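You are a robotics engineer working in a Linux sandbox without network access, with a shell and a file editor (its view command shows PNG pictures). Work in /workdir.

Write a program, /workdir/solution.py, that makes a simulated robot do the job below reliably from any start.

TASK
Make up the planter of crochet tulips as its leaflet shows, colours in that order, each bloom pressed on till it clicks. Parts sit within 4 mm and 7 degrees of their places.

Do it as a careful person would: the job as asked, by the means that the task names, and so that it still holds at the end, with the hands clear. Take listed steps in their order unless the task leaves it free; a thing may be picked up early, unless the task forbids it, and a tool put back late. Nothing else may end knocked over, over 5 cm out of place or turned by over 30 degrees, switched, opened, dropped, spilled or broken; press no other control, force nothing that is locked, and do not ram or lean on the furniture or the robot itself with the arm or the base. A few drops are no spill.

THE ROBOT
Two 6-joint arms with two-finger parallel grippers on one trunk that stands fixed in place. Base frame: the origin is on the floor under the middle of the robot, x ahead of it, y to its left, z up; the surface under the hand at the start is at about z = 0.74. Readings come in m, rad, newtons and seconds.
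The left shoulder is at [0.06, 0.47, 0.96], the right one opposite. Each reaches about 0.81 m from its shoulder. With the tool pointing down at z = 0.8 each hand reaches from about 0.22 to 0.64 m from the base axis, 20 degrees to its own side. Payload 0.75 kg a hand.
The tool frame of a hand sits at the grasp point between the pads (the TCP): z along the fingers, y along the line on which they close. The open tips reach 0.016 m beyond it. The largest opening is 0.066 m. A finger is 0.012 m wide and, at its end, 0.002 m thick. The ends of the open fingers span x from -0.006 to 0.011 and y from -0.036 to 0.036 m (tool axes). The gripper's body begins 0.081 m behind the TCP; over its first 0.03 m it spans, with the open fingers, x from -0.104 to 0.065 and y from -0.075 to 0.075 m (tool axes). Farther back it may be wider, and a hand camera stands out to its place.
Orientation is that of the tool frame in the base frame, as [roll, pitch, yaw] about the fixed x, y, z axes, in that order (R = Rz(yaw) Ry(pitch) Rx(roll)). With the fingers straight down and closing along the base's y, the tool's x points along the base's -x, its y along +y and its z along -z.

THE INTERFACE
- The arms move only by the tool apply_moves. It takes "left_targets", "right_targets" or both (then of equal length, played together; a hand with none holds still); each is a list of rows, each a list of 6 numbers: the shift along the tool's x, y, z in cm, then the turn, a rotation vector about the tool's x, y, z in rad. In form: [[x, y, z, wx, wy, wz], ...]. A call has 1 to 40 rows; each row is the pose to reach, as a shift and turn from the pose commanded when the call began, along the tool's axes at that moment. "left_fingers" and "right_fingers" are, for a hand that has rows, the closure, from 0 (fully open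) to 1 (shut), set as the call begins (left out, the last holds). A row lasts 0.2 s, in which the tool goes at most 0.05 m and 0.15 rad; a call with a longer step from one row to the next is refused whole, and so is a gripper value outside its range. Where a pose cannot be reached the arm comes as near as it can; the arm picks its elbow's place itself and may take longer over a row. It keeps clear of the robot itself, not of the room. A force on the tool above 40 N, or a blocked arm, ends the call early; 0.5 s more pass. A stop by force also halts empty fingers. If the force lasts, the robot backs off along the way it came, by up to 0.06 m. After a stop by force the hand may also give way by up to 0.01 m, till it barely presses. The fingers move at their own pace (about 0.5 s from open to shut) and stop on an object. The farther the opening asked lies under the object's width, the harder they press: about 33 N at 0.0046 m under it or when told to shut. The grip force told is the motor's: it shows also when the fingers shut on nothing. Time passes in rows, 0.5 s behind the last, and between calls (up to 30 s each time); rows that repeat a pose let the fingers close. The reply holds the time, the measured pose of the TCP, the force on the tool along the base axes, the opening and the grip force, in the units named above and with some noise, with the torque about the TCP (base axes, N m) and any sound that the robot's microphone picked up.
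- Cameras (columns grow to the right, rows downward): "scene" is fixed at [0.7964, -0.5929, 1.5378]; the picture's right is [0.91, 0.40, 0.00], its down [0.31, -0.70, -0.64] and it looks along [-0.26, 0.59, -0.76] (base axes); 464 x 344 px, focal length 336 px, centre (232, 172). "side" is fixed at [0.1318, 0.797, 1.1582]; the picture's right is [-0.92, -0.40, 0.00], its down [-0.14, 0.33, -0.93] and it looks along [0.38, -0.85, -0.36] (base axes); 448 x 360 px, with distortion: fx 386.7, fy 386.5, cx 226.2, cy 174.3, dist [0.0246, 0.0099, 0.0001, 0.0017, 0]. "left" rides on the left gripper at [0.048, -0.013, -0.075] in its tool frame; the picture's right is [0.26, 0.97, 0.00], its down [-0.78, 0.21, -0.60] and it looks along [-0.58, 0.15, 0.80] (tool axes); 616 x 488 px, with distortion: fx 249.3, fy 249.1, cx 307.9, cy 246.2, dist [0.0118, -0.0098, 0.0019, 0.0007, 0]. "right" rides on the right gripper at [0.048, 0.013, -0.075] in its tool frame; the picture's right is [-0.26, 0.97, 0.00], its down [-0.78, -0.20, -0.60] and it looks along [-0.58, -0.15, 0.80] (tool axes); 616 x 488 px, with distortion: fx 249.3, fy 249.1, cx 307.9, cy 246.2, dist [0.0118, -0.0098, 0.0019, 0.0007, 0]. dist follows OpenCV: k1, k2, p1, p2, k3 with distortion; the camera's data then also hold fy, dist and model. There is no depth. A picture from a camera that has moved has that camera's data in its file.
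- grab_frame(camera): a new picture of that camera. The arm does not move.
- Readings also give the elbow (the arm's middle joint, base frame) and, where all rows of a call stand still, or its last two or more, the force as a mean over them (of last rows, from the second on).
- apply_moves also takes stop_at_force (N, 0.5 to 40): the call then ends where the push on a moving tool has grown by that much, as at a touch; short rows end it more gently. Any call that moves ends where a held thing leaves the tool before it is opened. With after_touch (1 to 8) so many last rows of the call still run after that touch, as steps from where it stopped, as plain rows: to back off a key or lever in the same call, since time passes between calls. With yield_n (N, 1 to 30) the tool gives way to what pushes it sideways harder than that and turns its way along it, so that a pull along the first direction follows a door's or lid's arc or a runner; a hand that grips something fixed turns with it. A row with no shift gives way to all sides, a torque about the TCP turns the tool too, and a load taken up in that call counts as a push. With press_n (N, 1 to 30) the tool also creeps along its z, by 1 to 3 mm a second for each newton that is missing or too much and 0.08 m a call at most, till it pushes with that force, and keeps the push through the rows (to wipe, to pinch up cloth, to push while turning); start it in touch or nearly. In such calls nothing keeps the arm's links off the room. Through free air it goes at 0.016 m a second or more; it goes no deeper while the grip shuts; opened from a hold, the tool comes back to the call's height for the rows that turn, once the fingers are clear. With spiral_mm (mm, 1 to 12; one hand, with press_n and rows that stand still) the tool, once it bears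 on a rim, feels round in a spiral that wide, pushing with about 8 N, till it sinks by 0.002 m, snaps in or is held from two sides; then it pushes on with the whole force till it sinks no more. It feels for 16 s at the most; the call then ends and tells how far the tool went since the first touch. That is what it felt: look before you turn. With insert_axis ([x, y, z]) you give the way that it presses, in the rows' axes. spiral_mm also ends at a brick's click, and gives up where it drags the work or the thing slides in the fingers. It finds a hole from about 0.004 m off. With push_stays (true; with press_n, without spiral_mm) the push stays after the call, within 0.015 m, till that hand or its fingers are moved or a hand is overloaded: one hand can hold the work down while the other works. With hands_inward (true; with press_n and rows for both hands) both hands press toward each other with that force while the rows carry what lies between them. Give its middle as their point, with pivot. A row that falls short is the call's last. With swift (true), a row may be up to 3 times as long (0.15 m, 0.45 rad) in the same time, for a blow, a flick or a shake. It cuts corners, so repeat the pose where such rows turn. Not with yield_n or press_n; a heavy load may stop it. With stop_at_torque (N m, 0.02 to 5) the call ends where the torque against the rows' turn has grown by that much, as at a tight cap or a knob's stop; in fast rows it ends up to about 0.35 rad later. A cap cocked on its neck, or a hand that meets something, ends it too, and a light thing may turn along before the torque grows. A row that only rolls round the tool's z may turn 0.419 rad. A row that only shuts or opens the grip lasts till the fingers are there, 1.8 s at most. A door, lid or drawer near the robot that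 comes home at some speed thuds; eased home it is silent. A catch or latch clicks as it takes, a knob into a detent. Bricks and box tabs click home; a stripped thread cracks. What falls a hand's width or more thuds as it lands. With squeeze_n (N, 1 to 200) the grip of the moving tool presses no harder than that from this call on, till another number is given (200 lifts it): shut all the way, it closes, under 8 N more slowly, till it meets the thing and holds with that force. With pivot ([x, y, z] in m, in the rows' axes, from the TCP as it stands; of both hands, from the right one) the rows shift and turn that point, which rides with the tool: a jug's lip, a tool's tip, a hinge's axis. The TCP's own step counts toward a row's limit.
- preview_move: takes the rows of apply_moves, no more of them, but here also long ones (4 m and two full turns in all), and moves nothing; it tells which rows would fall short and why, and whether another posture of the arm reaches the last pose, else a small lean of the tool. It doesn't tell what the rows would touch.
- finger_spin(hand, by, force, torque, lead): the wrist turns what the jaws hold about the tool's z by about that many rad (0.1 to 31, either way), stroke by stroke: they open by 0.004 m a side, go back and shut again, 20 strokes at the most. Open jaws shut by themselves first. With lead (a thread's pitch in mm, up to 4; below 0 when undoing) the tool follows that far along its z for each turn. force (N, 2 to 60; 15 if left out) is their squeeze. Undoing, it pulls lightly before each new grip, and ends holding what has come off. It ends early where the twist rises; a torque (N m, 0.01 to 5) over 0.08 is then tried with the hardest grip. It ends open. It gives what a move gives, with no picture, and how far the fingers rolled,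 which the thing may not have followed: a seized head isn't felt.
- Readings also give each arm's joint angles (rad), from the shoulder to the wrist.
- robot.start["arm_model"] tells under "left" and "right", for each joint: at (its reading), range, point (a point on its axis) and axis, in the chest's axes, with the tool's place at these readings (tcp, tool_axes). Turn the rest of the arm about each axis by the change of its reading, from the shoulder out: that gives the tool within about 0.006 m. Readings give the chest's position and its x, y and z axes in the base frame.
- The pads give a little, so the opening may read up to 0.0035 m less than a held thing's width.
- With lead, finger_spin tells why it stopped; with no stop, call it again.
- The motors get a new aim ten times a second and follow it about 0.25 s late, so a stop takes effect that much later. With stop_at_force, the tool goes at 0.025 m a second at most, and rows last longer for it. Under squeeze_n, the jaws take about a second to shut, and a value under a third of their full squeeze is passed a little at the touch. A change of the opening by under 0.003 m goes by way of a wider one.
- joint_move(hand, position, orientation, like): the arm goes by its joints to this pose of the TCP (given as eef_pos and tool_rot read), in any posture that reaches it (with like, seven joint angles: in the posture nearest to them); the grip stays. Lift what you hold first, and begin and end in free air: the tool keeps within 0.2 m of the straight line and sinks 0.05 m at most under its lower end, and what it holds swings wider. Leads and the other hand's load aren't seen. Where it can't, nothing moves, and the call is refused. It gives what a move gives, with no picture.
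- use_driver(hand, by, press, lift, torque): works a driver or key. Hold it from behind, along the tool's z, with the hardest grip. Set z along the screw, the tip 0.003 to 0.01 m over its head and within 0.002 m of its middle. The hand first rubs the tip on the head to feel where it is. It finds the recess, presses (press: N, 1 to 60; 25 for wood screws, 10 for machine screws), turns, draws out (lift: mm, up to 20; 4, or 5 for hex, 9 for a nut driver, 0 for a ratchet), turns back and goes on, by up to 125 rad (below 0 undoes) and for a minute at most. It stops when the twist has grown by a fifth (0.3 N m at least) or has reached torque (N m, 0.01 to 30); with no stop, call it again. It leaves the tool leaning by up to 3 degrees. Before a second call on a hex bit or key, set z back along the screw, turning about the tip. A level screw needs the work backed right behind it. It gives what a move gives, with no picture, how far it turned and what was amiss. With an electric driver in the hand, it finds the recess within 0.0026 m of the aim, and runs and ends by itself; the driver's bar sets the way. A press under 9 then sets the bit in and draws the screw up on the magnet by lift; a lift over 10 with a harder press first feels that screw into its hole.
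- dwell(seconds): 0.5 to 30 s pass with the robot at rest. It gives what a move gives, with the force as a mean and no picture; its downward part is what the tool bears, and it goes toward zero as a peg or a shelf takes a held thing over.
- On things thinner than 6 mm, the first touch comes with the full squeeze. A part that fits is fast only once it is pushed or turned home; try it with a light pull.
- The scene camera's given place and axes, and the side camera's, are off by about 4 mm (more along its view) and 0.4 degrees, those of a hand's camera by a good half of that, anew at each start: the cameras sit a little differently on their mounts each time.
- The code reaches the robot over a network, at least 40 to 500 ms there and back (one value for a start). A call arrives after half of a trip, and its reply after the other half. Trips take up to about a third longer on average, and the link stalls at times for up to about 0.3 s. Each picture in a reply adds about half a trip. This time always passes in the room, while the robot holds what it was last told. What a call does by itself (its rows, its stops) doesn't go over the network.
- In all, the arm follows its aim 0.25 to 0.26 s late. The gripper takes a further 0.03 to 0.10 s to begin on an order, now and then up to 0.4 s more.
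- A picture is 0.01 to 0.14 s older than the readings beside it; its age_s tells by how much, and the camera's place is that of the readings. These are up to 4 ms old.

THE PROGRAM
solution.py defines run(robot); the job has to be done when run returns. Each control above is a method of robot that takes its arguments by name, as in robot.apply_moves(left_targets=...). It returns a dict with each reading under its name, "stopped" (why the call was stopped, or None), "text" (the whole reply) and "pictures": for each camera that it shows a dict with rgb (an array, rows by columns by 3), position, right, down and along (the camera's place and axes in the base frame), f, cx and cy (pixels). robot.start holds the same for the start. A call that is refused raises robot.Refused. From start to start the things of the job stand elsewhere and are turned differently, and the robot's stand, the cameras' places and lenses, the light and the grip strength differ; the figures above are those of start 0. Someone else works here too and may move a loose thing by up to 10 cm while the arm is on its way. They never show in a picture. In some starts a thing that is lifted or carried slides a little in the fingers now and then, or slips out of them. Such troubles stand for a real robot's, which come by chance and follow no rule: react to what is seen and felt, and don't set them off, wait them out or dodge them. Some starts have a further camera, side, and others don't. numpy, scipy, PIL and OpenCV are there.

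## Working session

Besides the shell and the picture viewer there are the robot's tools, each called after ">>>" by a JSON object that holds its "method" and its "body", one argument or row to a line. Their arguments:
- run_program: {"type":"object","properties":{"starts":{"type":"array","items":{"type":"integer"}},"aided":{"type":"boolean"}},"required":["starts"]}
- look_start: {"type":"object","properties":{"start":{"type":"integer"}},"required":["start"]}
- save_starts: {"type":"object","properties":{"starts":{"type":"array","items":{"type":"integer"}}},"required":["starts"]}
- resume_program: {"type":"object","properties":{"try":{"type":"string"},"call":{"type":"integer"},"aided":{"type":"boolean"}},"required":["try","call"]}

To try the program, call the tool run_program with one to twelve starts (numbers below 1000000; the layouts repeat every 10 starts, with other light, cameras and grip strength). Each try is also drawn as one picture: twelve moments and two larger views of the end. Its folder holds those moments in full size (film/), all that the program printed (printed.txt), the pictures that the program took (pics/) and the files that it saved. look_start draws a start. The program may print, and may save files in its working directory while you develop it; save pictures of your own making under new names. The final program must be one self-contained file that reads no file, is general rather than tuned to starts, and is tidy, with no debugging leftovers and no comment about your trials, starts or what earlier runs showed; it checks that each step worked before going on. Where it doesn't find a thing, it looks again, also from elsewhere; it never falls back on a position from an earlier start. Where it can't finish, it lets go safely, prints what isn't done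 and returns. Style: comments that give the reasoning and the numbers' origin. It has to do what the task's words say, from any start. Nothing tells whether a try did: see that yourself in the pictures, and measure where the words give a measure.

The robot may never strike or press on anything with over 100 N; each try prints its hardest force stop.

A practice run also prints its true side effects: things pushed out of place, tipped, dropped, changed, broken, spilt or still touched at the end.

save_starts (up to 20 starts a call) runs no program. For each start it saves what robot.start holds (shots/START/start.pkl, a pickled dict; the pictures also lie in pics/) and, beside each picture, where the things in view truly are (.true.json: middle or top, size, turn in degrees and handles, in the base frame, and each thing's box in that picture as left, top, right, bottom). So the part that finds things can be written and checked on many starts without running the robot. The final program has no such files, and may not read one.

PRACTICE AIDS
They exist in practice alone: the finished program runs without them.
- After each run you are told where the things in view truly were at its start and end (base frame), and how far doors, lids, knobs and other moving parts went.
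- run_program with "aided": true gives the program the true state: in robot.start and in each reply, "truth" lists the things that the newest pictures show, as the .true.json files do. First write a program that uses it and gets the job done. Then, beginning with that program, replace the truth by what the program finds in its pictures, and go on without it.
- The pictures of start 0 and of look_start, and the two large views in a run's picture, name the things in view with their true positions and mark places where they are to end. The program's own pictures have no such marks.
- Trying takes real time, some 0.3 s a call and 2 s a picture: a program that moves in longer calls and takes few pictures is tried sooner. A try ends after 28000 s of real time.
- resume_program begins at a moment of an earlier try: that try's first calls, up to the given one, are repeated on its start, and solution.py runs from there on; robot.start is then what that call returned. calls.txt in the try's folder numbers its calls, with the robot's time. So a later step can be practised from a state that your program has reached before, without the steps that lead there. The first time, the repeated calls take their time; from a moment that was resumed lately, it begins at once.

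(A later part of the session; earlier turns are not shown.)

```bash
cd /workdir; cat src/17_shapes.py src/20_calibration.py
```

```text
# ----------------------------------------------------------------------------
# Shapes of the parts and of the hand. Their sizes are in mm, taken from close-ups.
# ----------------------------------------------------------------------------

class Solid:
    """A body made of convex pieces, each given as (its materials, its corners in mm)."""

    def __init__(self, pieces, spacing=2.5 * MM):
        self.spacing = spacing
        self.hulls = [ConvexHull(np.array(corners, float) * MM) for _, corners in pieces]
        self.corners = np.vstack([hull.points[hull.vertices] for hull in self.hulls])
        self.accepts = np.array([[name in names.split() for name in COLOUR] for names, _ in pieces])
        faces = [np.unique(hull.equations.round(6), axis=0) for hull in self.hulls]
        self.first = np.r_[0, np.cumsum([len(face) for face in faces])[:-1]]
        self.normals, self.offsets = np.vstack(faces)[:, :3], np.vstack(faces)[:, 3]
        self.flat = np.array([np.ptp(hull.points[:, 2]) < 0.5 * MM for hull in self.hulls])

    def gaps(self, points):
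        """Distance of points from each piece: below 0 inside, a little short off corners."""
        return np.maximum.reduceat(points @ self.normals.T + self.offsets, self.first, axis=-1)

    def gap(self, points):
        return self.gaps(points).min(-1)

    def entries(self, eye, rays, swell=0.0):
        """How far along each ray from eye each piece is met (inf if it is missed)."""
        closing = -(rays @ self.normals.T)
        way = (eye @ self.normals.T + self.offsets - swell) / np.where(np.abs(closing) < 1e-9, 1e-9, closing)
        enter = np.maximum.reduceat(np.where(closing > -1e-9, way, -np.inf), self.first, axis=-1)
        leave = np.minimum.reduceat(np.where(closing > -1e-9, np.inf, way), self.first, axis=-1)
        return np.where((enter < leave) & (leave > 0), enter, np.inf)

    @cached_property
    def creases(self):
        """Points along all edges: place, edge (one share of it), both faces' normals, piece."""
        found = []
        for piece, hull in enumerate(self.hulls):
            for i, neighbours in enumerate(hull.neighbors):
                for j in neighbours[neighbours > i]:
                    normals = hull.equations[[i, j], :3]
                    if length(normals[0] - normals[1]) > 1e-4:
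                        a, b = hull.points[np.intersect1d(hull.simplices[i], hull.simplices[j])]
                        count = int(np.ceil(length(b - a) / self.spacing))
                        found += [(a + (b - a) * (k + 0.5) / count, (b - a) / count, normals, piece)
                                  for k in range(count)]
        return [np.array(column) for column in zip(*found)]

    def outline(self, eye):
        """The silhouette seen from eye: points, outward directions, lengths and pieces."""
        points, edges, normals, piece = self.creases
        facing = apply(normals, eye - points) > 0
        rim = (facing[:, 0] != facing[:, 1]) & self.accepts.any(1)[piece]
        points, edges, normals, piece = points[rim], edges[rim], normals[rim], piece[rim]
        across = np.cross(edges, unit(points - eye))
        outward = unit(across) * np.sign((across * normals.sum(1)).sum(1))[:, None]
        rays = points + 0.7 * MM * outward - eye
        met = self.entries(eye, unit(rays))[:, ~self.flat].min(1, initial=np.inf)
        # A flat piece is a mark on the others: only what lies before it spoils its rim.
        free = np.where(self.flat[piece], met > length(rays) - 3 * MM, np.isinf(met))
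        return points[free], outward[free], length(across[free]), piece[free]

    @cached_property
    def skin(self):
        """Points all over the surface, about 4 mm apart."""
        random = np.random.default_rng(0)
        points = [self.corners]
        for hull in self.hulls:
            for triangle in hull.points[hull.simplices]:
                longest = length(triangle - np.roll(triangle, 1, axis=0)).max()
                area = length(np.cross(*(triangle[1:] - triangle[0]))) / 2
                points.append(random.dirichlet([1] * 3, int(area / MM ** 2 / 2 + longest / MM)) @ triangle)
        points = np.vstack(points)
        points = points[self.gap(points) > -0.3 * MM]
        return points[np.unique(np.floor(points / (4 * MM)), axis=0, return_index=True)[1]]


def lathe(*profile, at=(0, 0), sides=20):
    """Corners of a turned piece, from (radius, height) pairs."""
    angles = 2 * np.pi * np.arange(sides) / sides
    grown = 1 + (np.pi / sides) ** 2 / 6  # the polygon is as wide as the circle on average
    return [(at[0] + grown * r * np.cos(a), at[1] + grown * r * np.sin(a), z) for r, z in profile for a in angles]


def block(x, y, z):
    return list(itertools.product(x, y, z))


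def slab(long, wide, z, bevel=0.0):
    """A block about the z axis, with its upright edges bevelled."""
    a, b = long / 2, wide / 2
    return block((-a, a), (bevel - b, b - bevel), z) + block((bevel - a, a - bevel), (-b, b), z)


def blades():
    """A leaf pair's two blades; each station is (outward, height, width)."""
    stations = [(9.4, 20, 12.5), (13.5, 36, 18.4), (21.6, 56, 16), (33.3, 71, 6)]
    return [[(x * w / 2, side * (y + thick), z) for y, z, w in pair for x in (-1, 1) for thick in (-1, 1)]
            for side in (-1, 1) for pair in zip(stations, stations[1:])]


HOLES = np.array([(125 - 50 * k, 8 * (-1) ** (k + 1), 52.5) for k in range(6)]) * MM

PLANTER = Solid([("clay", slab(301, 69, (0,), 6) + slab(309, 77, (4, 43.5), 6.5) + slab(304, 72, (46,), 6))], 7 * MM)
EYELET_RINGS = [("wood", lathe((7.6, 52.3), (7.6, 52.5), at=hole / MM, sides=16)) for hole in HOLES]
EYELETS = Solid(EYELET_RINGS)  # all that shows well of the pad once it is in the planter
PAD = Solid([("soil dark", slab(287, 55, (0, 52.3)) + slab(290, 58, (4, 50)))] + EYELET_RINGS, 7 * MM)
RACK = Solid([("wood other soil dark white", slab(260, 50, (0, 30), 2))], 7 * MM)
STEM = Solid([("wood", lathe((1.75, 0), (3.25, 7), (3.25, 22), sides=12)),
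              ("green", lathe((3.3, 22), (3.3, 121.5), sides=12)),
              ("", lathe((1.8, 121.5), (1.8, 135), sides=8))])
LEAVES = Solid([("green", corners)
                for corners in [lathe((12, 0), (12, 4.5)), lathe((9.2, 4.5), (9.2, 25))] + blades()])
TOADSTOOL = Solid([("wood", lathe((1.75, 0), (3.25, 7), (3.25, 20), sides=12)),
                   ("white", lathe((9.7, 20), (8.2, 39))),
                   ("red", lathe((15.3, 39), (16.8, 43), (15.1, 50), (8.6, 56), (2.7, 59)))])
BLOOMS = {colour: Solid([("green", lathe((10, 0), (12.5, 4))),
                         (colour, lathe((12.6, 4), (16.3, 12), (17.1, 22), (15.9, 33), (13.8, 40)))])
          for colour in ("red", "yellow", "purple", "white", "pink")}

# The hand in the tool frame. FINGER is the one on the +y side with the jaws shut.
FINGER = Solid([("", block((-1, 10), (0, 2), (16, 8)) + block((-26, 27), (3, 29), (-45, -81)))])
HAND_BODY = Solid([("", block((42, 66), (-35, 35), (-100, -69))),  # the camera
                   ("", block((-38, 42), (-75, 75), (-100, -75))),  # the fingers' rail
                   ("", block((-104, -38), (-30, 30), (-135, -85))),  # the bracket on top
                   ("", block((-38, 38), (-40, 40), (-235, -100)))])  # motor and wrist


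def hand_entry(tool, opening, eye, rays, swell=0.0, body=True):
    """How far along each ray from eye a hand is met (inf if it is missed)."""
    eye, rays = tool.local(eye), rays @ tool.R
    met = [FINGER.entries(eye * mirror - [0, opening / 2, 0], rays * mirror, swell)
           for mirror in np.array([[1, 1, 1], [1, -1, 1]])]
    return np.concatenate(met + [HAND_BODY.entries(eye, rays, swell)] * body, axis=-1).min(-1)


# ----------------------------------------------------------------------------
# Pictures, and the calibration of both arms from them
# ----------------------------------------------------------------------------

class View:
    """A hand camera's picture, with the postures in which it was taken."""

    def __init__(self, picture, arm, other):
        self.rgb = np.ascontiguousarray(picture["rgb"], np.uint8)
        self.arm, self.q, self.opening = arm, arm.q.copy(), arm.opening
        self.other = other, other.q.copy(), other.opening
        self.lens = np.array([[picture["f"], 0, picture["cx"]],
                              [0, picture.get("fy", picture["f"]), picture["cy"]], [0, 0, 1]])
        self.distortion = np.array(picture.get("dist", np.zeros(5)), float)
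        self.focal = picture["f"]
        self.pose = arm.chain.camera(self.q)

    def project(self, points):
        """Pixels of points; those behind the camera land far outside the picture."""
        x, y, z = np.moveaxis(self.pose.local(points), -1, 0)
        z = np.maximum(z, 1e-3)
        x, y = x / z, y / z
        r2 = np.minimum(x * x + y * y, 3.0)  # the lens model ends at the corners
        k1, k2, p1, p2, k3 = self.distortion
        radial = 1 + r2 * (k1 + r2 * (k2 + r2 * k3))
        near = r2 < 3.0
        u = x * radial + near * (2 * p1 * x * y + p2 * (r2 + 2 * x * x))
        v = y * radial + near * (2 * p2 * x * y + p1 * (r2 + 2 * y * y))
        return np.stack([u, v], -1) * np.diag(self.lens)[:2] + self.lens[:2, 2]

    def normalised(self, pixels):
        pixels = np.asarray(pixels, float).reshape(-1, 1, 2)
        if not len(pixels):
            return np.zeros((0, 2))
        return cv2.undistortPoints(pixels, self.lens, self.distortion)[:, 0]

    def rays(self, pixels):
        flat = self.normalised(pixels)
        return unit(np.c_[flat, np.ones(len(flat))]) @ self.pose.R.T

    def at_height(self, pixels, z):
        rays = self.rays(pixels)
        return self.pose.p + rays * (z - self.pose.p[2]) / np.minimum(rays[:, 2:], -1e-3)

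    def inside(self, pixels, border=2):
        height, width = self.rgb.shape[:2]
        u, v = pixels[..., 0], pixels[..., 1]
        return (u >= border) & (v >= border) & (u <= width - 1 - border) & (v <= height - 1 - border)

    def pixel_size(self, point):
        return length(point - self.pose.p) / self.focal

    @cached_property
    def hands(self):
        """Mask of the pixels that may show a hand."""
        height, width = self.rgb.shape[:2]
        rows, columns = np.mgrid[1.5:height:4, 1.5:width:4]
        rays = self.rays(np.stack([columns, rows], -1))
        own = self.pose @ self.arm.chain.mount().inverse()
        other, q, opening = self.other
        met = np.minimum(hand_entry(own, self.opening, self.pose.p, rays, 1 * MM, body=False),
                         hand_entry(other.chain.tool(q), opening, self.pose.p, rays, 2 * MM))
        coarse = np.isfinite(met).reshape(rows.shape).astype(np.float32)
        return cv2.resize(coarse, (width, height)) > 0.1

    @cached_property
    def labels(self):
        return label_colours(self.rgb, self.arm.grey, self.hands)

    def labels_at(self, pixels):
        height, width = self.labels.shape
        u, v = np.moveaxis(np.clip(pixels + 0.5, 0, (width - 1, height - 1)).astype(int), -1, 0)
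        return np.where(self.inside(pixels), self.labels[v, u], COLOUR["hidden"])

    def shows_table(self, points):
        """Whether the table is seen through these points, with two pixels to spare."""
        pixels = self.project(points)[:, None] + [(0, 0), (2, 0), (-2, 0), (0, 2), (0, -2)]
        return (self.labels_at(pixels) == COLOUR["table"]).all(1)

    def emptiness(self, points):
        """The share of the points in sight through which the table is seen."""
        in_sight = self.labels_at(self.project(points)) != COLOUR["hidden"]
        return self.shows_table(points).sum() / max(in_sight.sum(), len(points) / 3)

    def colours_at(self, pixels):
        """Colours at a table (rows by columns) of pixel positions."""
        return cv2.remap(self.rgb.astype(np.float32), pixels.astype(np.float32), None, cv2.INTER_LINEAR)

    @cached_property
    def keypoints(self):
        """Pixels and looks (RootSIFT) of the features of the room."""
        bright = cv2.GaussianBlur(self.rgb.max(2), (0, 0), 3)
        usable = (bright > 0.12 * np.percentile(bright, 90)) & ~self.arm.finger_pixels
        sift = cv2.SIFT_create(1200, contrastThreshold=0.02, enable_precise_upscale=True)
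        found, looks = sift.detectAndCompute(cv2.cvtColor(self.rgb, cv2.COLOR_RGB2GRAY), usable.astype(np.uint8))
        if len(found) < 2:
            return np.zeros((0, 2)), np.zeros((0, 128), np.float32)
        return np.array([k.pt for k in found]), np.sqrt(looks / looks.sum(1, keepdims=True))


def meet(origins, directions):
    """The point nearest to several rays, and how firmly they fix it (0 if parallel)."""
    across = np.eye(3) - directions[:, :, None] * directions[:, None, :]
    normal = across.sum(0)
    point = np.linalg.solve(normal + 1e-9 * np.eye(3), apply(across, origins).sum(0))
    return point, np.linalg.eigvalsh(normal)[0]


def match(first, second):
    """Index pairs of features that look alike and fit one motion between two views."""
    (pixels_a, looks_a), (pixels_b, looks_b) = first.keypoints, second.keypoints
    if min(len(pixels_a), len(pixels_b)) < 20:
        return []
    gaps = np.sqrt(np.maximum(2 - 2 * looks_a @ looks_b.T, 0))
    a, b = np.arange(len(gaps)), gaps.argmin(1)
    best, runner_up = np.partition(gaps, 1, axis=1)[:, :2].T
    keep = (best < 0.75 * runner_up) & (gaps.argmin(0)[b] == a)
    # Even uncalibrated, both rays lie within some 12 degrees of one plane with the baseline.
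    plane = unit(np.cross(second.pose.p - first.pose.p, first.rays(pixels_a)))
    keep &= np.abs((plane * second.rays(pixels_b[b])).sum(1)) < 0.2
    a, b = a[keep], b[keep]
    if len(a) < 16:
        return []
    _, fits = cv2.findEssentialMat(first.normalised(pixels_a[a]), second.normalised(pixels_b[b]),
                                   np.eye(3), cv2.RANSAC, 0.999, 0.8 / first.focal)
    if fits is None or fits.sum() < 14:
        return []
    return list(zip(a[fits.ravel() > 0], b[fits.ravel() > 0]))


def feature_tracks(views):
    """Points of the room seen in three or more views, and each sighting of them."""
    first = np.r_[0, np.cumsum([len(view.keypoints[0]) for view in views])]
    pairs = np.array([(first[i] + a, first[j] + b)
                      for i, j in itertools.combinations(range(len(views)), 2)
                      for a, b in match(views[i], views[j])]).reshape(-1, 2)
    graph = sparse.coo_matrix((np.ones(len(pairs)), pairs.T), shape=(first[-1],) * 2)
    label = sparse.csgraph.connected_components(graph, directed=False)[1]
    view_of = np.repeat(np.arange(len(views)), np.diff(first))
    flat = np.vstack([view.normalised(view.keypoints[0]) for view in views])
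    rays = np.vstack([view.rays(view.keypoints[0]) for view in views])
    origins = np.array([view.pose.p for view in views])[view_of]
    points, members = [], []
    for track in np.flatnonzero(np.bincount(label) >= 3):
        seen = np.flatnonzero(label == track)
        point, firmness = meet(origins[seen], rays[seen])
        ranges = ((point - origins[seen]) * rays[seen]).sum(1)
        if len(set(view_of[seen])) == len(seen) and firmness > 0.02 and \
                0.1 < ranges.min() and ranges.max() < 1.5:
            points.append(point)
            members.append(seen)
    if not points:
        raise Trouble("the pictures have nothing in common to calibrate on")
    seen = np.concatenate(members)
    point_of = np.repeat(np.arange(len(points)), [len(m) for m in members])
    return np.array(points), view_of[seen], point_of, flat[seen]


def calibrate(views, chains):
    """Bundle adjustment: find the arms' errors that make all pictures agree.

    Each view also gets a little slack of its own, for the readings' rounding.
    Returns the points found and how many sightings each view has that fit.
    """
    points, view_of, point_of, flat = feature_tracks(views)
    sides, size, count = list(chains), len(ERROR_SIZES), len(views)
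    q = np.array([view.q for view in views])
    own = [np.array([view.arm.side == side for view in views]) for side in sides]
    focal = views[0].focal
    spread = np.r_[np.tile(ERROR_SIZES, 2), np.tile([0.2 * MM] * 3 + [0.7e-3] * 3, count)]
    x = np.r_[np.concatenate([chains[side].errors for side in sides]), np.zeros(6 * count)]

    def cameras(x):
        p, R = np.zeros((count, 3)), np.zeros((count, 3, 3))
        for k, side in enumerate(sides):
            pose = chains[side].camera(q[own[k]], x[k * size:(k + 1) * size])
            p[own[k]], R[own[k]] = pose.p, pose.R
        slack = x[2 * size:].reshape(count, 6)
        return Pose(p + slack[:, :3], turn(slack[:, 3:]) @ R)

    def blocks(values, column_block):
        """Sparse matrix with one block for each sighting."""
        return sparse.bsr_matrix((values, column_block, np.arange(len(values) + 1)),
                                 shape=(2 * len(values), values.shape[2] * (column_block.max() + 1)))

    for tolerance in (30, 20, 12, 8, 5, 3, 2, 1.5, 1, 1, 0.7, 0.7, 0.7, 0.7):  # pixels
        pose = cameras(x)
        motion = np.c_[np.zeros((6 * count, 2 * size)), np.eye(6 * count)]
        for k in range(2 * size):
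            moved = cameras(x + 1e-5 * (np.arange(len(x)) == k))
            motion[:, k] = np.c_[moved.p - pose.p, rotvec_of(moved.R @ transposed(pose.R))].ravel() / 1e-5
        offset = points[point_of] - pose.p[view_of]
        local = apply(transposed(pose.R)[view_of], offset)
        depth = np.maximum(local[:, 2:], 0.03)
        miss = (local[:, :2] / depth - flat) * focal
        weight = 1 / np.sqrt(1 + (miss ** 2).sum(1) / tolerance ** 2) / max(0.4, tolerance / 3)
        by_local = np.concatenate([np.broadcast_to(np.eye(2), (len(miss), 2, 2)),
                                   -(local[:, :2] / depth)[:, :, None]], axis=2) * (focal / depth)[:, None]
        by_point = by_local @ transposed(pose.R)[view_of] * weight[:, None, None]
        by_view = np.concatenate([-by_point, by_point @ cross_matrix(offset)], axis=2)
        A, B = blocks(by_view, view_of).tocsr(), blocks(by_point, point_of).tocsr()
        A.resize(A.shape[0], 6 * count)
        residual = (miss * weight[:, None]).ravel()
        # Schur's complement: the points drop out of the normal equations.
        normal = np.tile(100 * np.eye(3), (len(points), 1, 1))
        np.add.at(normal, point_of, transposed(by_point) @ by_point)
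        inverse = sparse.bsr_matrix((np.linalg.inv(normal), np.arange(len(points)), np.arange(len(points) + 1)))
        coupling = A.T @ B
        reduced = (A.T @ A - coupling @ inverse @ coupling.T).toarray()
        slope = A.T @ residual - coupling @ (inverse @ (B.T @ residual))
        step = -np.linalg.solve(motion.T @ reduced @ motion + np.diag(spread ** -2),
                                motion.T @ slope + x / spread ** 2)
        points -= (inverse @ (B.T @ residual + coupling.T @ (motion @ step))).reshape(-1, 3)
        x += step

    for k, side in enumerate(sides):
        chains[side].errors = x[k * size:(k + 1) * size].copy()
    pose = cameras(x)
    for k, view in enumerate(views):
        view.pose = pose[k]
    fits = length(miss) < 1.0
    sure = np.bincount(point_of, fits, len(points)) >= 3
    return points[sure], np.bincount(view_of, fits, count)
```

```bash
cd /workdir; cat src/30_arm.py src/40_fitting.py
```

```text
# ----------------------------------------------------------------------------
# Moving a soft, sticky arm precisely
# ----------------------------------------------------------------------------

class Trouble(Exception):
    """A step that did not work; the caller may look again and retry."""


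FULL_OPENING = 66 * MM

# A joint rests below its aim by SAG for each N m of weight on it, and friction
# holds it back by STICK plus STICK_BY_LOAD for each N m. It yields by GIVE for
# each N m of a push. All are in rad, measured as aim minus reading.
SAG = np.array([0, 3.0, 2.9, 16, 12, 0]) * 1e-3
STICK = np.array([4.0, 3.5, 3.0, 2, 2, 4]) * 1e-3
STICK_BY_LOAD = np.array([0, 1.3, 1.2, 0, 0, 0]) * 1e-3
GIVE = np.array([3.0, 4.0, 3.7, 16, 11, 40]) * 1e-3


class Arm:
    """One arm, steered through the aims of its joints so as to allow for their lag."""

    def __init__(self, link, side):
        self.link, self.side = link, side
        self.chain = Chain(link.robot.start, side)
        self.update(link.robot.start)
        self.trim = np.zeros((2, 6))  # learnt lag beyond the model, going down and going up
        self.lose_aim()
        # Parked, the hand hangs in front of its shoulder, 0.3 m above the table.
        self.parked = self.chain.solve(Pose(self.chain.shoulder + [0.24, 0, 0.09], leaning(0, 0.1)))
        self.held = None  # the part in the fingers
        self.grip = None  # and its pose in the tool frame

    def update(self, reply):
        self.q = self.chain.read(reply, self.side)
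        self.opening = reply[self.side + "_gripper_width"]

    @property
    def tool(self):
        return self.chain.tool(self.q)

    @property
    def other(self):
        return next(arm for arm in self.link.arms.values() if arm is not self)

    @property
    def load(self):
        """Points of the held part in the tool frame, or None."""
        return self.held and self.grip.place(self.held.kind.shape.skin)

    def learn_camera(self, views):
        """Find the fingers in this camera's pictures; they are its grey card."""
        brightest = np.max([view.rgb.max(2) for view in views], axis=0)
        always_dark = (brightest < 0.45 * np.percentile(brightest, 75)).astype(np.uint8)
        core = cv2.erode(always_dark, np.ones((9, 9))) > 0
        self.grey = np.mean([view.rgb[core].mean(0) for view in views], axis=0)
        self.finger_pixels = cv2.dilate(always_dark, np.ones((13, 13))) > 0

    def aims(self, q, way=0):
        """The aims that bring the joints to q, going up (way 1), down (-1) or resting (0)."""
        load = self.chain.weight_torque(q)
        trim = (self.trim[0] * (1 - way) + self.trim[1] * (1 + way)) / 2
        return q - SAG * load + way * (STICK + STICK_BY_LOAD * np.abs(load)) + trim

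    def lose_aim(self):
        """Rows count from the commanded pose, which after a stop can only be guessed."""
        self.aim, self.aim_known = self.aims(self.q), False

    def regain_aim(self):
        """joint_move takes an absolute pose, so it makes the commanded pose known again."""
        aim = self.aims(self.q)
        pose = self.chain.nominal(aim)
        try:
            reply = self.link.call("joint_move", hand=self.side, position=pose.p.tolist(),
                                   orientation=Rotation.from_matrix(pose.R).as_euler("xyz").tolist(),
                                   like=np.insert(aim * self.chain.sign, 2, 0.0).tolist())
        except self.link.robot.Refused:
            return
        self.aim, self.aim_known = aim, not reply["stopped"]

    def _rows(self, poses, **options):
        """Command poses of the faultless arm's tool, 40 at the most."""
        rows = self.chain.nominal(self.aim).inverse() @ poses
        reply = self.link.call("apply_moves", **options, **{
            self.side + "_targets": np.c_[rows.p * 100, rotvec_of(rows.R).round(9)].tolist()})
        self.aim = self.chain.solve_nominal(poses[-1])
        if reply["stopped"]:
            self.lose_aim()
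            raise Trouble(f"the {self.side} arm was stopped: {reply['stopped']}")

    def send(self, aims):
        lead_in = int(np.abs(aims[0] - self.aim).max() / 0.03)
        aims = np.vstack([np.linspace(self.aim, aims[0], lead_in + 2)[1:-1], aims])
        for first in range(0, len(aims), 40):
            self._rows(self.chain.nominal(aims[first:first + 40]))

    def _paced(self, path, stride):
        """The path cut into rows within their limits, with a gentle start and end."""
        pose = self.chain.nominal(path)
        effort = np.max([length(np.diff(pose.p, axis=0)) / stride,
                         length(rotvec_of(pose.R[1:] @ transposed(pose.R[:-1]))) / 0.11,
                         np.abs(np.diff(path, axis=0)).max(1) / 0.15], axis=0)
        done = np.r_[0, np.cumsum(effort + 1e-9)]
        rows = np.arange(np.ceil(done[-1]) + 1) + 0.5
        share = np.cumsum(np.minimum(1, np.minimum(rows, rows[::-1])))
        marks = np.r_[0, share / share[-1]] * done[-1]
        return np.stack([np.interp(marks, done, joint) for joint in path.T], axis=1)

    def follow(self, path, stride=0.03, relax=True, learn=True):
        """Go through these postures, by stride a row.

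        A joint that is held by friction slowly creeps on to its aim, so at the
        end the aims are relaxed to the middle of the friction band.
        """
        path = self._paced(np.vstack([self.q, path]), stride)
        way = np.clip(np.diff(path, axis=0) / 0.05e-3, -1, 1)
        aims = self.aims(path[1:], way)
        self.send(np.vstack([aims, aims[-1], aims[-1]] + [self.aims(path[-1])] * relax))
        miss = path[-1] - self.q
        if np.abs(miss).max() > 0.08:  # far more than friction and load explain
            self.lose_aim()
            raise Trouble(f"the {self.side} arm did not arrive")
        if learn:
            lesson = np.clip(miss, -0.01, 0.01) * (np.abs(way[-1]) == 1)
            self.trim += lesson * (0.3 + 0.15 * np.outer([-1, 1], way[-1]))
            self.trim = np.clip(self.trim, -0.03, 0.03)

    def straight(self, goal, stride=0.01, **options):
        path = self.chain.solve(self.tool.toward(goal, np.linspace(0, 1, 16)[1:]))
        if not self.chain.possible(path).all() or np.abs(np.diff(path, axis=0)).max() > 0.5:
            raise Trouble(f"the {self.side} arm can't go straight there")
        self.follow(path, stride, **options)

    def slide(self, shift, stride=0.003):
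        """Shift the aim without any turn, which would add a jitter of some mrad."""
        rows = int(np.clip(np.ceil(length(shift) / stride), 2, 39))
        share = np.r_[np.arange(1, rows + 1), rows] / rows
        self._rows(self.chain.nominal(self.aim).shifted(share[:, None] * shift))

    def _speeds(self, point):
        """How a point that rides with the tool moves with each joint."""
        J = self.chain.jacobian(self.q + self.chain.errors[OFFSETS])
        return J[:3] - cross_matrix(self.tool.R @ point) @ J[3:]

    def settle(self, goal, point, tolerance, tries=5):
        """Nudge the arm till a point that rides with the tool is at goal.

        Each joint is taken as a hinge with play: it stays put till its aim has
        left the friction band. The band is taken narrow so as to fall short.
        """
        for _ in range(tries):
            wanted, shift = goal - self.tool.place(point), np.zeros(3)
            if length(wanted) < tolerance:
                break
            low = np.minimum(self.aims(self.q, -0.8), self.aim)
            high = np.maximum(self.aims(self.q, 0.8), self.aim)
            by_shift, speeds = np.linalg.inv(self.chain.jacobian(self.aim))[:, :3], self._speeds(point)
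            for _ in range(60):
                aim = self.aim + by_shift @ shift
                shift += 0.6 * (wanted - speeds @ (aim - np.clip(aim, low, high)))
            self.slide(shift)
        return length(goal - self.tool.place(point))

    def come_down_to(self, pose, points, tolerance):
        """Arrive at pose from above with these points of the tool on their plumb lines.

        Each arrival scatters by about 1 mm, but the readings show by how much,
        and from there a short way straight down drifts by only a third of that.
        So the hand bobs up and comes down again till an arrival is good.
        """
        bias = np.zeros(3)
        for attempt in range(14):
            bob = pose.shifted(bias + np.outer([8, 4, 0], UP) * MM)
            self.follow(self.chain.solve(bob), stride=0.004, relax=False, learn=attempt % 4 == 0)
            miss = pose.place(points) - self.tool.place(points)
            if length(miss[:, :2]).max() < tolerance * (1 + attempt / 10) and abs(miss[:, 2].mean()) < 1.5 * MM:
                return
            bias += 0.5 * miss.mean(0) * (attempt % 4 > 0)

    def lower(self, point, bottom, force, step, done=lambda: False):
        """Take a point of the tool straight down to bottom, pushing with force at the most.

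        Aiming deeper would make a blocked tool skid sideways, as the joints give
        unequally. So the way that is owed is turned into a force, and each joint
        is given its own share of that force.
        """
        start, lag = self.tool, self.aim - self.aims(self.q)
        top = start.place(point)
        wanted, drift = top[2], np.zeros(3)
        while not done():
            at, speeds = self.tool.place(point), self._speeds(point)
            owed = max(at[2] - wanted, 0)
            push = owed / (speeds[2] ** 2 @ GIVE)
            if push > force or at[2] < bottom[2] - 2 * MM:
                break
            advance = np.clip(at[2] - bottom[2], 3 * MM, step)
            wanted -= advance
            drift[:2] += 0.5 * np.clip(bottom - at, -2 * MM, 2 * MM)[:2]
            drift = np.clip(drift, -4 * MM, 4 * MM)
            q = self.chain.solve(start.shifted(drift + UP * (wanted + owed - top[2])))
            aim = self.aims(q) + lag - GIVE * speeds[2] * push
            self.send(np.array([(self.aim + aim) / 2, aim, aim]))
        self.send(np.array([self.aims(self.q)] * 2))

    def fingers(self, opening, squeeze=200):
        closure = float(np.clip(1 - opening / FULL_OPENING, 0, 1))
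        self._rows(self.chain.nominal(self.aim[None]), squeeze_n=squeeze, **{self.side + "_fingers": closure})

    def look(self):
        picture = self.link.call("grab_frame", camera=self.side)["pictures"][self.side]
        return View(picture, self, self.other)

    def looking(self, eye, at, lift=20 * DEG):
        """Tool poses from which the camera at eye sees at, lift off the fingers' direction.

        The open fingers hide the sides of the picture from about 22 degrees on.
        """
        gaze = unit(at - eye)
        R = leaning(np.arctan2(gaze[..., 1], gaze[..., 0]), np.arccos(-gaze[..., 2]) - lift)
        return Pose(eye - apply(R, self.chain.mount().p), R)


class Link:
    """The robot's two arms, kept up to date by every reply."""

    def __init__(self, robot):
        self.robot = robot
        self.snaps = 0  # how many clicks the microphone has heard
        self.arms = {side: Arm(self, side) for side in ("left", "right")}

    def call(self, name, **arguments):
        reply = getattr(self.robot, name)(**arguments)
        self.snaps += sum("snap" in line or "click" in line
                          for line in reply["text"].splitlines() if line.startswith("heard"))
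        for arm in self.arms.values():
            if arm.side + "_eef_pos" in reply:
                arm.update(reply)
        return reply


# ----------------------------------------------------------------------------
# Measuring parts: their outlines are fitted to the colour edges in the pictures
# ----------------------------------------------------------------------------

@dataclass
class Guess:
    """Where a shape is thought to be, and by how much that may be off.

    spread holds the likely shifts along and turns about the axes of frame
    (by default the base's axes at the shape's origin). The shape is sunk in
    something up to the height floor, and the parts in rivals have its colour.
    """
    shape: Solid
    pose: Pose
    spread: np.ndarray
    frame: Pose = None
    floor: float = 0.0
    rivals: list = ()
    agreement: float = 0.0  # after a fit: the share of its outline that the pictures confirm
    shown: float = 0.0  # and how long the confirmed outline is, in all views together
    covariance: np.ndarray = None

    def __post_init__(self):
        self.frame = self.frame or Pose(self.pose.p, np.eye(3))

    def doubt(self, point):
        """After a fit: the standard error of a point of the shape, in the worst level direction."""
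        lever = self.frame.local(self.pose.place(point))
        J = (self.frame.R @ np.c_[np.eye(3), -cross_matrix(lever)])[:2]
        return np.sqrt(np.linalg.eigvalsh(J @ self.covariance @ J.T)[-1])


def spread(shift_mm, turn_degrees):
    return np.r_[np.broadcast_to(shift_mm, 3) * MM, np.broadcast_to(turn_degrees, 3) * DEG]


@dataclass
class Trace:
    """The part of an outline that no hand hides, and how far out its edge is seen (or nan)."""
    points: np.ndarray
    outward: np.ndarray
    span: np.ndarray
    piece: np.ndarray
    pixel: np.ndarray
    offset: np.ndarray


def trace(guess, view, reach, fine):
    """Look across the outline, up to reach each way, for where the piece's colour ends."""
    points, outward, span, piece = guess.shape.outline(guess.pose.local(view.pose.p))
    points, outward = guess.pose.place(points), outward @ guess.pose.R.T
    usable = points[:, 2] > guess.floor
    for rival in guess.rivals:
        rays = unit(points - view.pose.p) @ rival.pose.R
        usable &= np.isinf(rival.kind.shape.entries(rival.pose.local(view.pose.p), rays, 2 * MM).min(1))
    points, outward, span, piece = points[usable], outward[usable], span[usable], piece[usable]
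    pixel, at = view.pixel_size(points), view.project(points)
    across = (view.project(points + 0.1 * MM * outward) - at) / (0.1 * MM)
    pace = np.maximum(reach / 10, 0.45 * pixel)
    ticks = np.arange(-14.5, 15)
    labels = view.labels_at(at[:, None] + (pace[:, None] * ticks)[..., None] * across[:, None])
    own, hidden = guess.shape.accepts[piece[:, None], labels], labels == COLOUR["hidden"]

    def windows(flags):
        return np.lib.stride_tricks.sliding_window_view(flags, 5, axis=1).mean(-1)

    places = ticks[5:-4] - 0.5
    drop = windows(own)[:, :-5] - windows(own)[:, 5:] - 2 * windows(hidden)[:, 5:]
    best = (drop - 0.02 * np.abs(places)).argmax(1)
    found = drop[np.arange(len(best)), best] > 0.5
    offset = np.where(found, places[best] * pace, np.nan)
    if fine and found.any():
        offset[found] = sharpen(view, at[found], across[found], offset[found])
    plain = found | ~hidden[:, 10:20].any(1)
    return Trace(points[plain], outward[plain], span[plain], piece[plain], pixel[plain], offset[plain])


def sharpen(view, at, across, offset):
    """Place edges to a fraction of a pixel: add up how much of the inner colour lies across each."""
    ticks = np.linspace(-2.75, 2.75, 12)
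    pixel = 1 / length(across)
    for _ in range(3):
        places = offset[:, None] + pixel[:, None] * ticks
        colours = view.colours_at(at[:, None] + places[..., None] * across[:, None])
        outer = colours[:, -2:].mean(1)
        contrast = colours[:, :2].mean(1) - outer
        share = apply(colours[:, 2:-2] - outer[:, None], contrast) / (length(contrast)[:, None] ** 2 + 1)
        offset = offset + pixel * np.clip((np.clip(share, -0.2, 1.2) - 0.5).sum(1) / 2, -1, 1)
    return np.where(length(contrast) > 12, offset, np.nan)


def fit(guesses, views, reach=8 * MM):
    """Move the guesses till their outlines lie on the edges in all views.

    Each view may turn by the 2 mrad that calibration leaves open. Shapes that are
    fitted together share that error, so it drops out of the way between them.
    """
    count = 6 * len(guesses)
    scale = np.r_[np.concatenate([guess.spread for guess in guesses]), [2e-3] * 3 * len(views)]
    starts, x = [guess.frame.inverse() @ guess.pose for guess in guesses], np.zeros(len(scale))
    reaches = list(reach * 0.7 ** np.arange(max(np.log(reach / (2 * MM)) / np.log(1 / 0.7), 1))) + [0] * 3
    for reach in reaches:
        normal, slope = np.diag(scale ** -2), -x / scale ** 2
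        for k, guess in enumerate(guesses):
            seen = guess.shown = 0.0
            for j, view in enumerate(views):
                edge = trace(guess, view, max(reach, 2 * MM), fine=not reach)
                seen += edge.span.sum()
                found = np.isfinite(edge.offset)
                points, outward, span = edge.points[found], edge.outward[found], edge.span[found]
                facing = outward @ guess.frame.R
                J = np.c_[facing, np.cross(guess.frame.local(points) - x[6 * k:6 * k + 3], facing),
                          np.cross(points - view.pose.p, outward)]
                index = np.r_[6 * k:6 * k + 6, count + 3 * j:count + 3 * j + 3]
                miss = edge.offset[found] - J[:, 6:] @ x[index[6:]]
                # An edge is good to half a pixel, and stitches make it 0.4 mm rough.
                noise = np.hypot(0.5 * edge.pixel[found], 0.4 * MM)
                weight = span / (4 * MM) / noise ** 2 / (1 + (miss / (1.5 * noise + reach / 2)) ** 2) ** 2
                normal[np.ix_(index, index)] += J.T * weight @ J
                slope[index] += J.T * weight @ miss
                guess.shown += span[np.abs(miss) < 2 * noise].sum()
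            guess.agreement = guess.shown / (seen + 10 * MM)
        covariance = np.linalg.inv(normal)
        x += covariance @ slope
        for k, guess in enumerate(guesses):
            own = slice(6 * k, 6 * k + 6)
            guess.pose = guess.frame @ Pose(x[own][:3], turn(x[own][3:])) @ starts[k]
            guess.covariance = covariance[own, own]
```

```bash
cd /workdir; cat src/42_kinds.py src/45_finding.py
```

```text
# ----------------------------------------------------------------------------
# The kinds of parts: how they may lie, be held and be fitted
# ----------------------------------------------------------------------------

PINCH = np.array([2, 0, 7]) * MM  # the middle of the fingers' pads, in the tool frame
UPRIGHT = standing(0, 0, z=0)


def hold(height_mm, tilt_degrees, heading_degrees=0, at_mm=(0, 0)):
    """The tool's pose in a part's frame, pinching it at this height."""
    R = leaning(heading_degrees * DEG, tilt_degrees * DEG)
    return Pose(np.r_[at_mm, height_mm] * MM - R @ PINCH, R)


@dataclass(eq=False)
class Kind:
    name: str
    shape: Solid
    turns: int  # in how many turns about its z it looks the same (24 stands for round)
    rests: list  # its poses on the table, the usual one first
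    width: float = 0.0  # what the opening reads when it is held
    holds: list = ()  # (tool pose in the part's frame, how much less it is liked)
    seat: float = 0.0  # height of its foot over the origin of what takes it
    depth: float = 0.0  # how far it slides from the first touch to the seat
    force: float = 0.0  # the push (N) that seats it
    lift: float = 30 * MM  # how far it is lifted straight up when it is picked
    approach: tuple = (50 * MM, 10 * MM)  # the open hand comes from so far above and behind

    @property
    def round(self):
        return self.turns > 2

    def turned(self, pose):
        """All poses in which the part looks as it does in pose; for a lying one, the first has y level."""
        up = pose.R[..., 2, :]
        first = np.arctan2(up[..., 1], up[..., 0]) * self.round * (np.abs(up[..., 2]) < 0.9)
        angles = first[..., None] + 2 * np.pi * np.arange(self.turns) / self.turns
        return Pose(pose.p[..., None, :], pose.R[..., None, :, :]) @ standing(0, 0, angles, 0)

    def tools(self, pose):
        """The tool's pose for each turn (rows) and hold (columns) of a part at pose."""
        turned = self.turned(pose)
        return Pose(turned.p[..., None, :], turned.R[..., None, :, :]) @ stacked([tool for tool, _ in self.holds])

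    @property
    def dislike(self):
        return np.array([dislike for _, dislike in self.holds])

    def like(self, pose, model):
        """The pose that looks like pose and is nearest to model."""
        if self.round:
            return Pose(pose.p, swing(model.R[:, 2], pose.R[:, 2]) @ model.R)
        poses = self.turned(pose)
        return poses[np.argmax(poses.R[:, :, 0] @ model.R[:, 0])]


# Seats and depths: the planter's floor is 8 mm thick and its rim 46 mm high; the
# pad's holes are 36.5 mm deep; a stem is 135 mm long, the last 12 mm being its pin.
# The pad is pinched by its top 13 mm, which stay above the rim. The fingers must
# lean by 40 degrees or more to keep the hand off a stem that rises above them.
PLANTER_KIND = Kind("planter", PLANTER, 2, [UPRIGHT], 7.8 * MM,
                    [(hold(40, tilt, 0, (along, wall)), 0) for along in range(-120, 121, 30)
                     for wall in (-34.6, 34.6) for tilt in (15, 32, 44)], lift=0)
RACK_KIND = Kind("rack", RACK, 2, [UPRIGHT])
PAD_KIND = Kind("pad", PAD, 2, [UPRIGHT], 57.8 * MM,
                [(hold(height, tilt, 0, (along, 0)), (along / 60) ** 2) for along in (20, 0, -20, -40, -60, -80)
                 for height, tilt in ((49.5, 10), (50.5, 25), (51, 36), (51, 45))], 8 * MM, 38 * MM, 6)
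STEM_KIND = Kind("stem", STEM, 24, [UPRIGHT.shifted(6 * MM * UP)], 5.6 * MM,
                 [(hold(height, tilt), (height - 54) / 50) for height in (54, 70) for tilt in (38, 46, 54, 62)],
                 -36.5 * MM, 36.5 * MM, 5, 45 * MM, (10 * MM, 45 * MM))
LEAVES_KIND = Kind("leaf pair", LEAVES, 2, [UPRIGHT], 17.5 * MM,
                   [(hold(14, tilt, 90), 0) for tilt in (10, 25, 38, 43, 48, 53)], 36.5 * MM, 98.5 * MM, 4, approach=(50 * MM, 25 * MM))
TOADSTOOL_KIND = Kind("toadstool", TOADSTOOL, 24, [UPRIGHT], 32.5 * MM,
                      [(hold(44, tilt), abs(tilt - 45) / 100) for tilt in (10, 25, 35, 45, 55, 65)],
                      -20 * MM, 20 * MM, 5)
BLOOM_KINDS = {colour: Kind(colour + " bloom", shape, 24, [UPRIGHT], 33 * MM,
                            [(hold(24, tilt), abs(tilt - 35) / 100) for tilt in (10, 25, 35, 45, 52, 58)],
                            123 * MM, 12 * MM, 14) for colour, shape in BLOOMS.items()}


@dataclass(eq=False)
class Part:
    kind: Kind
    pose: Pose = None  # None while it is lost
    fitted: bool = False

    @property
    def skin(self):
        return self.pose.place(self.kind.shape.skin)


# ----------------------------------------------------------------------------
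# Finding parts anywhere on the table
# ----------------------------------------------------------------------------

class Slices:
    """What some views say about level slices of the space above the table.

    A point is inside a part if most views show the part's colour there. A view
    that shows the table there tells strongly that it is empty, while any other
    colour may just be something in front.
    """
    CELL = 3 * MM

    def __init__(self, views, low=(0.17, -0.55), high=(0.82, 0.68)):
        self.views, self.counts = views, {}
        self.cells = np.stack(np.meshgrid(*map(np.arange, low, high, [self.CELL] * 2), indexing="ij"), -1)

    def support(self, height, accepts):
        if height not in self.counts:
            points = np.insert(self.cells, 2, TABLE_Z + height, axis=-1)
            labels = np.array([view.labels_at(view.project(points)) for view in self.views], np.uint8)
            self.counts[height] = np.stack([(labels == k).sum(0, np.uint8) for k in COLOUR.values()], -1)
        against = np.array([{"table": 2.0, "hidden": 0.0}.get(name, 0.5) for name in COLOUR]) * ~accepts
        votes = self.counts[height] @ accepts.astype(np.float32)
        return (votes / (votes + self.counts[height] @ against + 0.5)).astype(np.float32)

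    def candidates(self, shape, rest, yaws, count):
        """The likeliest poses of a shape that lies as in rest, turned by one of the yaws."""
        heights = rest.place(shape.skin)[:, 2]
        heights = np.unique(np.maximum(np.round(np.percentile(heights, [25, 50, 75]) / (4 * MM)), 1)) * 4 * MM
        radius = int(length(rest.place(shape.corners)[:, :2]).max() / self.CELL) + 5
        patch = np.stack(np.meshgrid(*[np.arange(-radius, radius + 1) * self.CELL] * 2, indexing="ij"), -1)
        scores = np.zeros((len(yaws),) + self.cells.shape[:2], np.float32)
        for height in heights:
            gaps = shape.gaps(rest.local(np.insert(patch, 2, height, axis=-1)))
            core, ring = gaps.min(-1) < 0.5 * MM, np.abs(gaps.min(-1) - 9 * MM) < 3 * MM
            support = self.support(height, shape.accepts[gaps.argmin(-1)[core]].any(0))
            stencil = (core / max(core.sum(), 1) - ring / ring.sum()).astype(np.float32) / len(heights)
            for score, yaw in zip(scores, yaws):
                turning = cv2.getRotationMatrix2D((radius, radius), yaw / DEG, 1)
                score += cv2.filter2D(support, -1, cv2.warpAffine(stencil, turning, stencil.shape))
        best = scores.max(0)
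        peaks = np.argwhere((best == ndimage.maximum_filter(best, 7)) & (best > 0.12))
        peaks = peaks[np.argsort(-best[tuple(peaks.T)])][:count]
        return [standing(*self.cells[i, j], yaws[scores[:, i, j].argmax()]) @ rest for i, j in peaks]

    def find(self, kind, count, rests, taken=()):
        """Up to count fitted guesses of a kind, the best first, apart from the parts in taken."""
        guesses = []
        for rest in rests:
            upright = abs(rest.R[2, 2]) > 0.99
            period = 2 * np.pi / (kind.turns if upright else 1)
            yaws = [0] if upright and kind.round else np.arange(0, period, 7 * MM / length(kind.shape.corners[:, :2]).max())
            for pose in self.candidates(kind.shape, rest, yaws, count + len(taken) + 2):
                lean = 4 if kind is STEM_KIND or not upright else 0.5  # stems stand loose in their rack
                guesses.append(Guess(kind.shape, pose, spread((8, 8, 5), (lean, lean, 10))))
                fit(guesses[-1:], self.views)
        found, others = [], [(part.kind.shape, part.pose) for part in taken]
        for guess in sorted(guesses, key=lambda guess: -guess.agreement):
            skin = guess.pose.place(kind.shape.skin)
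            shared = max([np.mean(shape.gap(pose.local(skin)) < 3 * MM) for shape, pose in others], default=0)
            if guess.agreement > 0.35 and shared < 0.3 and len(found) < count:
                found.append(guess)
                others.append((kind.shape, guess.pose))
        return found


def read_leaflet(views):
    """The blooms' colours from left to right, or None if the leaflet is not seen well.

    Its panel "from above" shows the planter as a dark bar with a disc over each hole.
    """
    names = list(BLOOMS)
    corners = np.float32([(1, 1), (1, -1), (-1, -1), (-1, 1)]) * PLANTER.corners.max(0)[:2].astype(np.float32)
    dots = np.array(list(itertools.product((-5, 0, 5), repeat=2))) * MM
    votes = np.zeros((6, len(names)))
    for view in views:
        ink = ~np.isin(view.labels, [COLOUR[name] for name in ("white", "table", "hidden")])
        ink = cv2.morphologyEx(ink.astype(np.uint8), cv2.MORPH_CLOSE, np.ones((3, 3)))
        for contour in cv2.findContours(ink, cv2.RETR_LIST, cv2.CHAIN_APPROX_NONE)[0]:
            hull = cv2.convexHull(contour)
            quad = cv2.approxPolyDP(hull, 0.025 * cv2.arcLength(hull, True), True)[:, 0].astype(np.float32)
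            if len(quad) != 4 or cv2.contourArea(contour) < max(300, 0.8 * cv2.contourArea(hull)):
                continue
            # Begin with the short side that is farther to the left, and go round clockwise.
            sides, middles = length(np.roll(quad, -1, axis=0) - quad), view.rays((np.roll(quad, -1, axis=0) + quad) / 2)
            quad = np.roll(quad, -max(np.argsort(sides)[:2], key=lambda k: np.arctan2(*middles[k, 1::-1])), axis=0)
            discs = cv2.perspectiveTransform(HOLES[:, None, :2] + dots, cv2.getPerspectiveTransform(corners, quad))
            shares = (view.labels_at(discs)[..., None] == [COLOUR[name] for name in names]).mean(1)
            if shares[5, names.index("red")] > 0.3 and (shares[:5].max(0) > 0.3).sum() >= 4:
                votes += shares
    slots, colours = linear_sum_assignment(votes[:5], maximize=True)
    return [names[k] for k in colours] if (votes[slots, colours] > 0.6).sum() >= 4 else None


class Clutter:
    """Everything else on the table: a block of space, from which each view carves what it sees through."""
    CELL = 10 * MM

    def __init__(self):
        self.cells = np.moveaxis(np.mgrid[0.1:0.92:self.CELL, -0.78:0.8:self.CELL,
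                                          TABLE_Z + self.CELL / 2:TABLE_Z + 0.15:self.CELL], 0, -1)
        self.seen_through = np.zeros(self.cells.shape[:3], int)

    @property
    def filled(self):
        """One view may err, two don't; and nothing floats."""
        return np.logical_and.accumulate(self.seen_through < 2, axis=2)

    def carve(self, view):
        filled = self.filled
        self.seen_through[filled] += view.shows_table(self.cells[filled])

    def forget(self, part):
        """A part that is known by its shape is no clutter, nor is the table that it hides."""
        below = cKDTree(part.skin[:, :2]).query(self.cells[:, :, 0, :2], distance_upper_bound=15 * MM)[0]
        self.seen_through[np.isfinite(below)] = 2

    @property
    def skin(self):
        return self.cells[self.filled & ~ndimage.binary_erosion(self.filled)]
```

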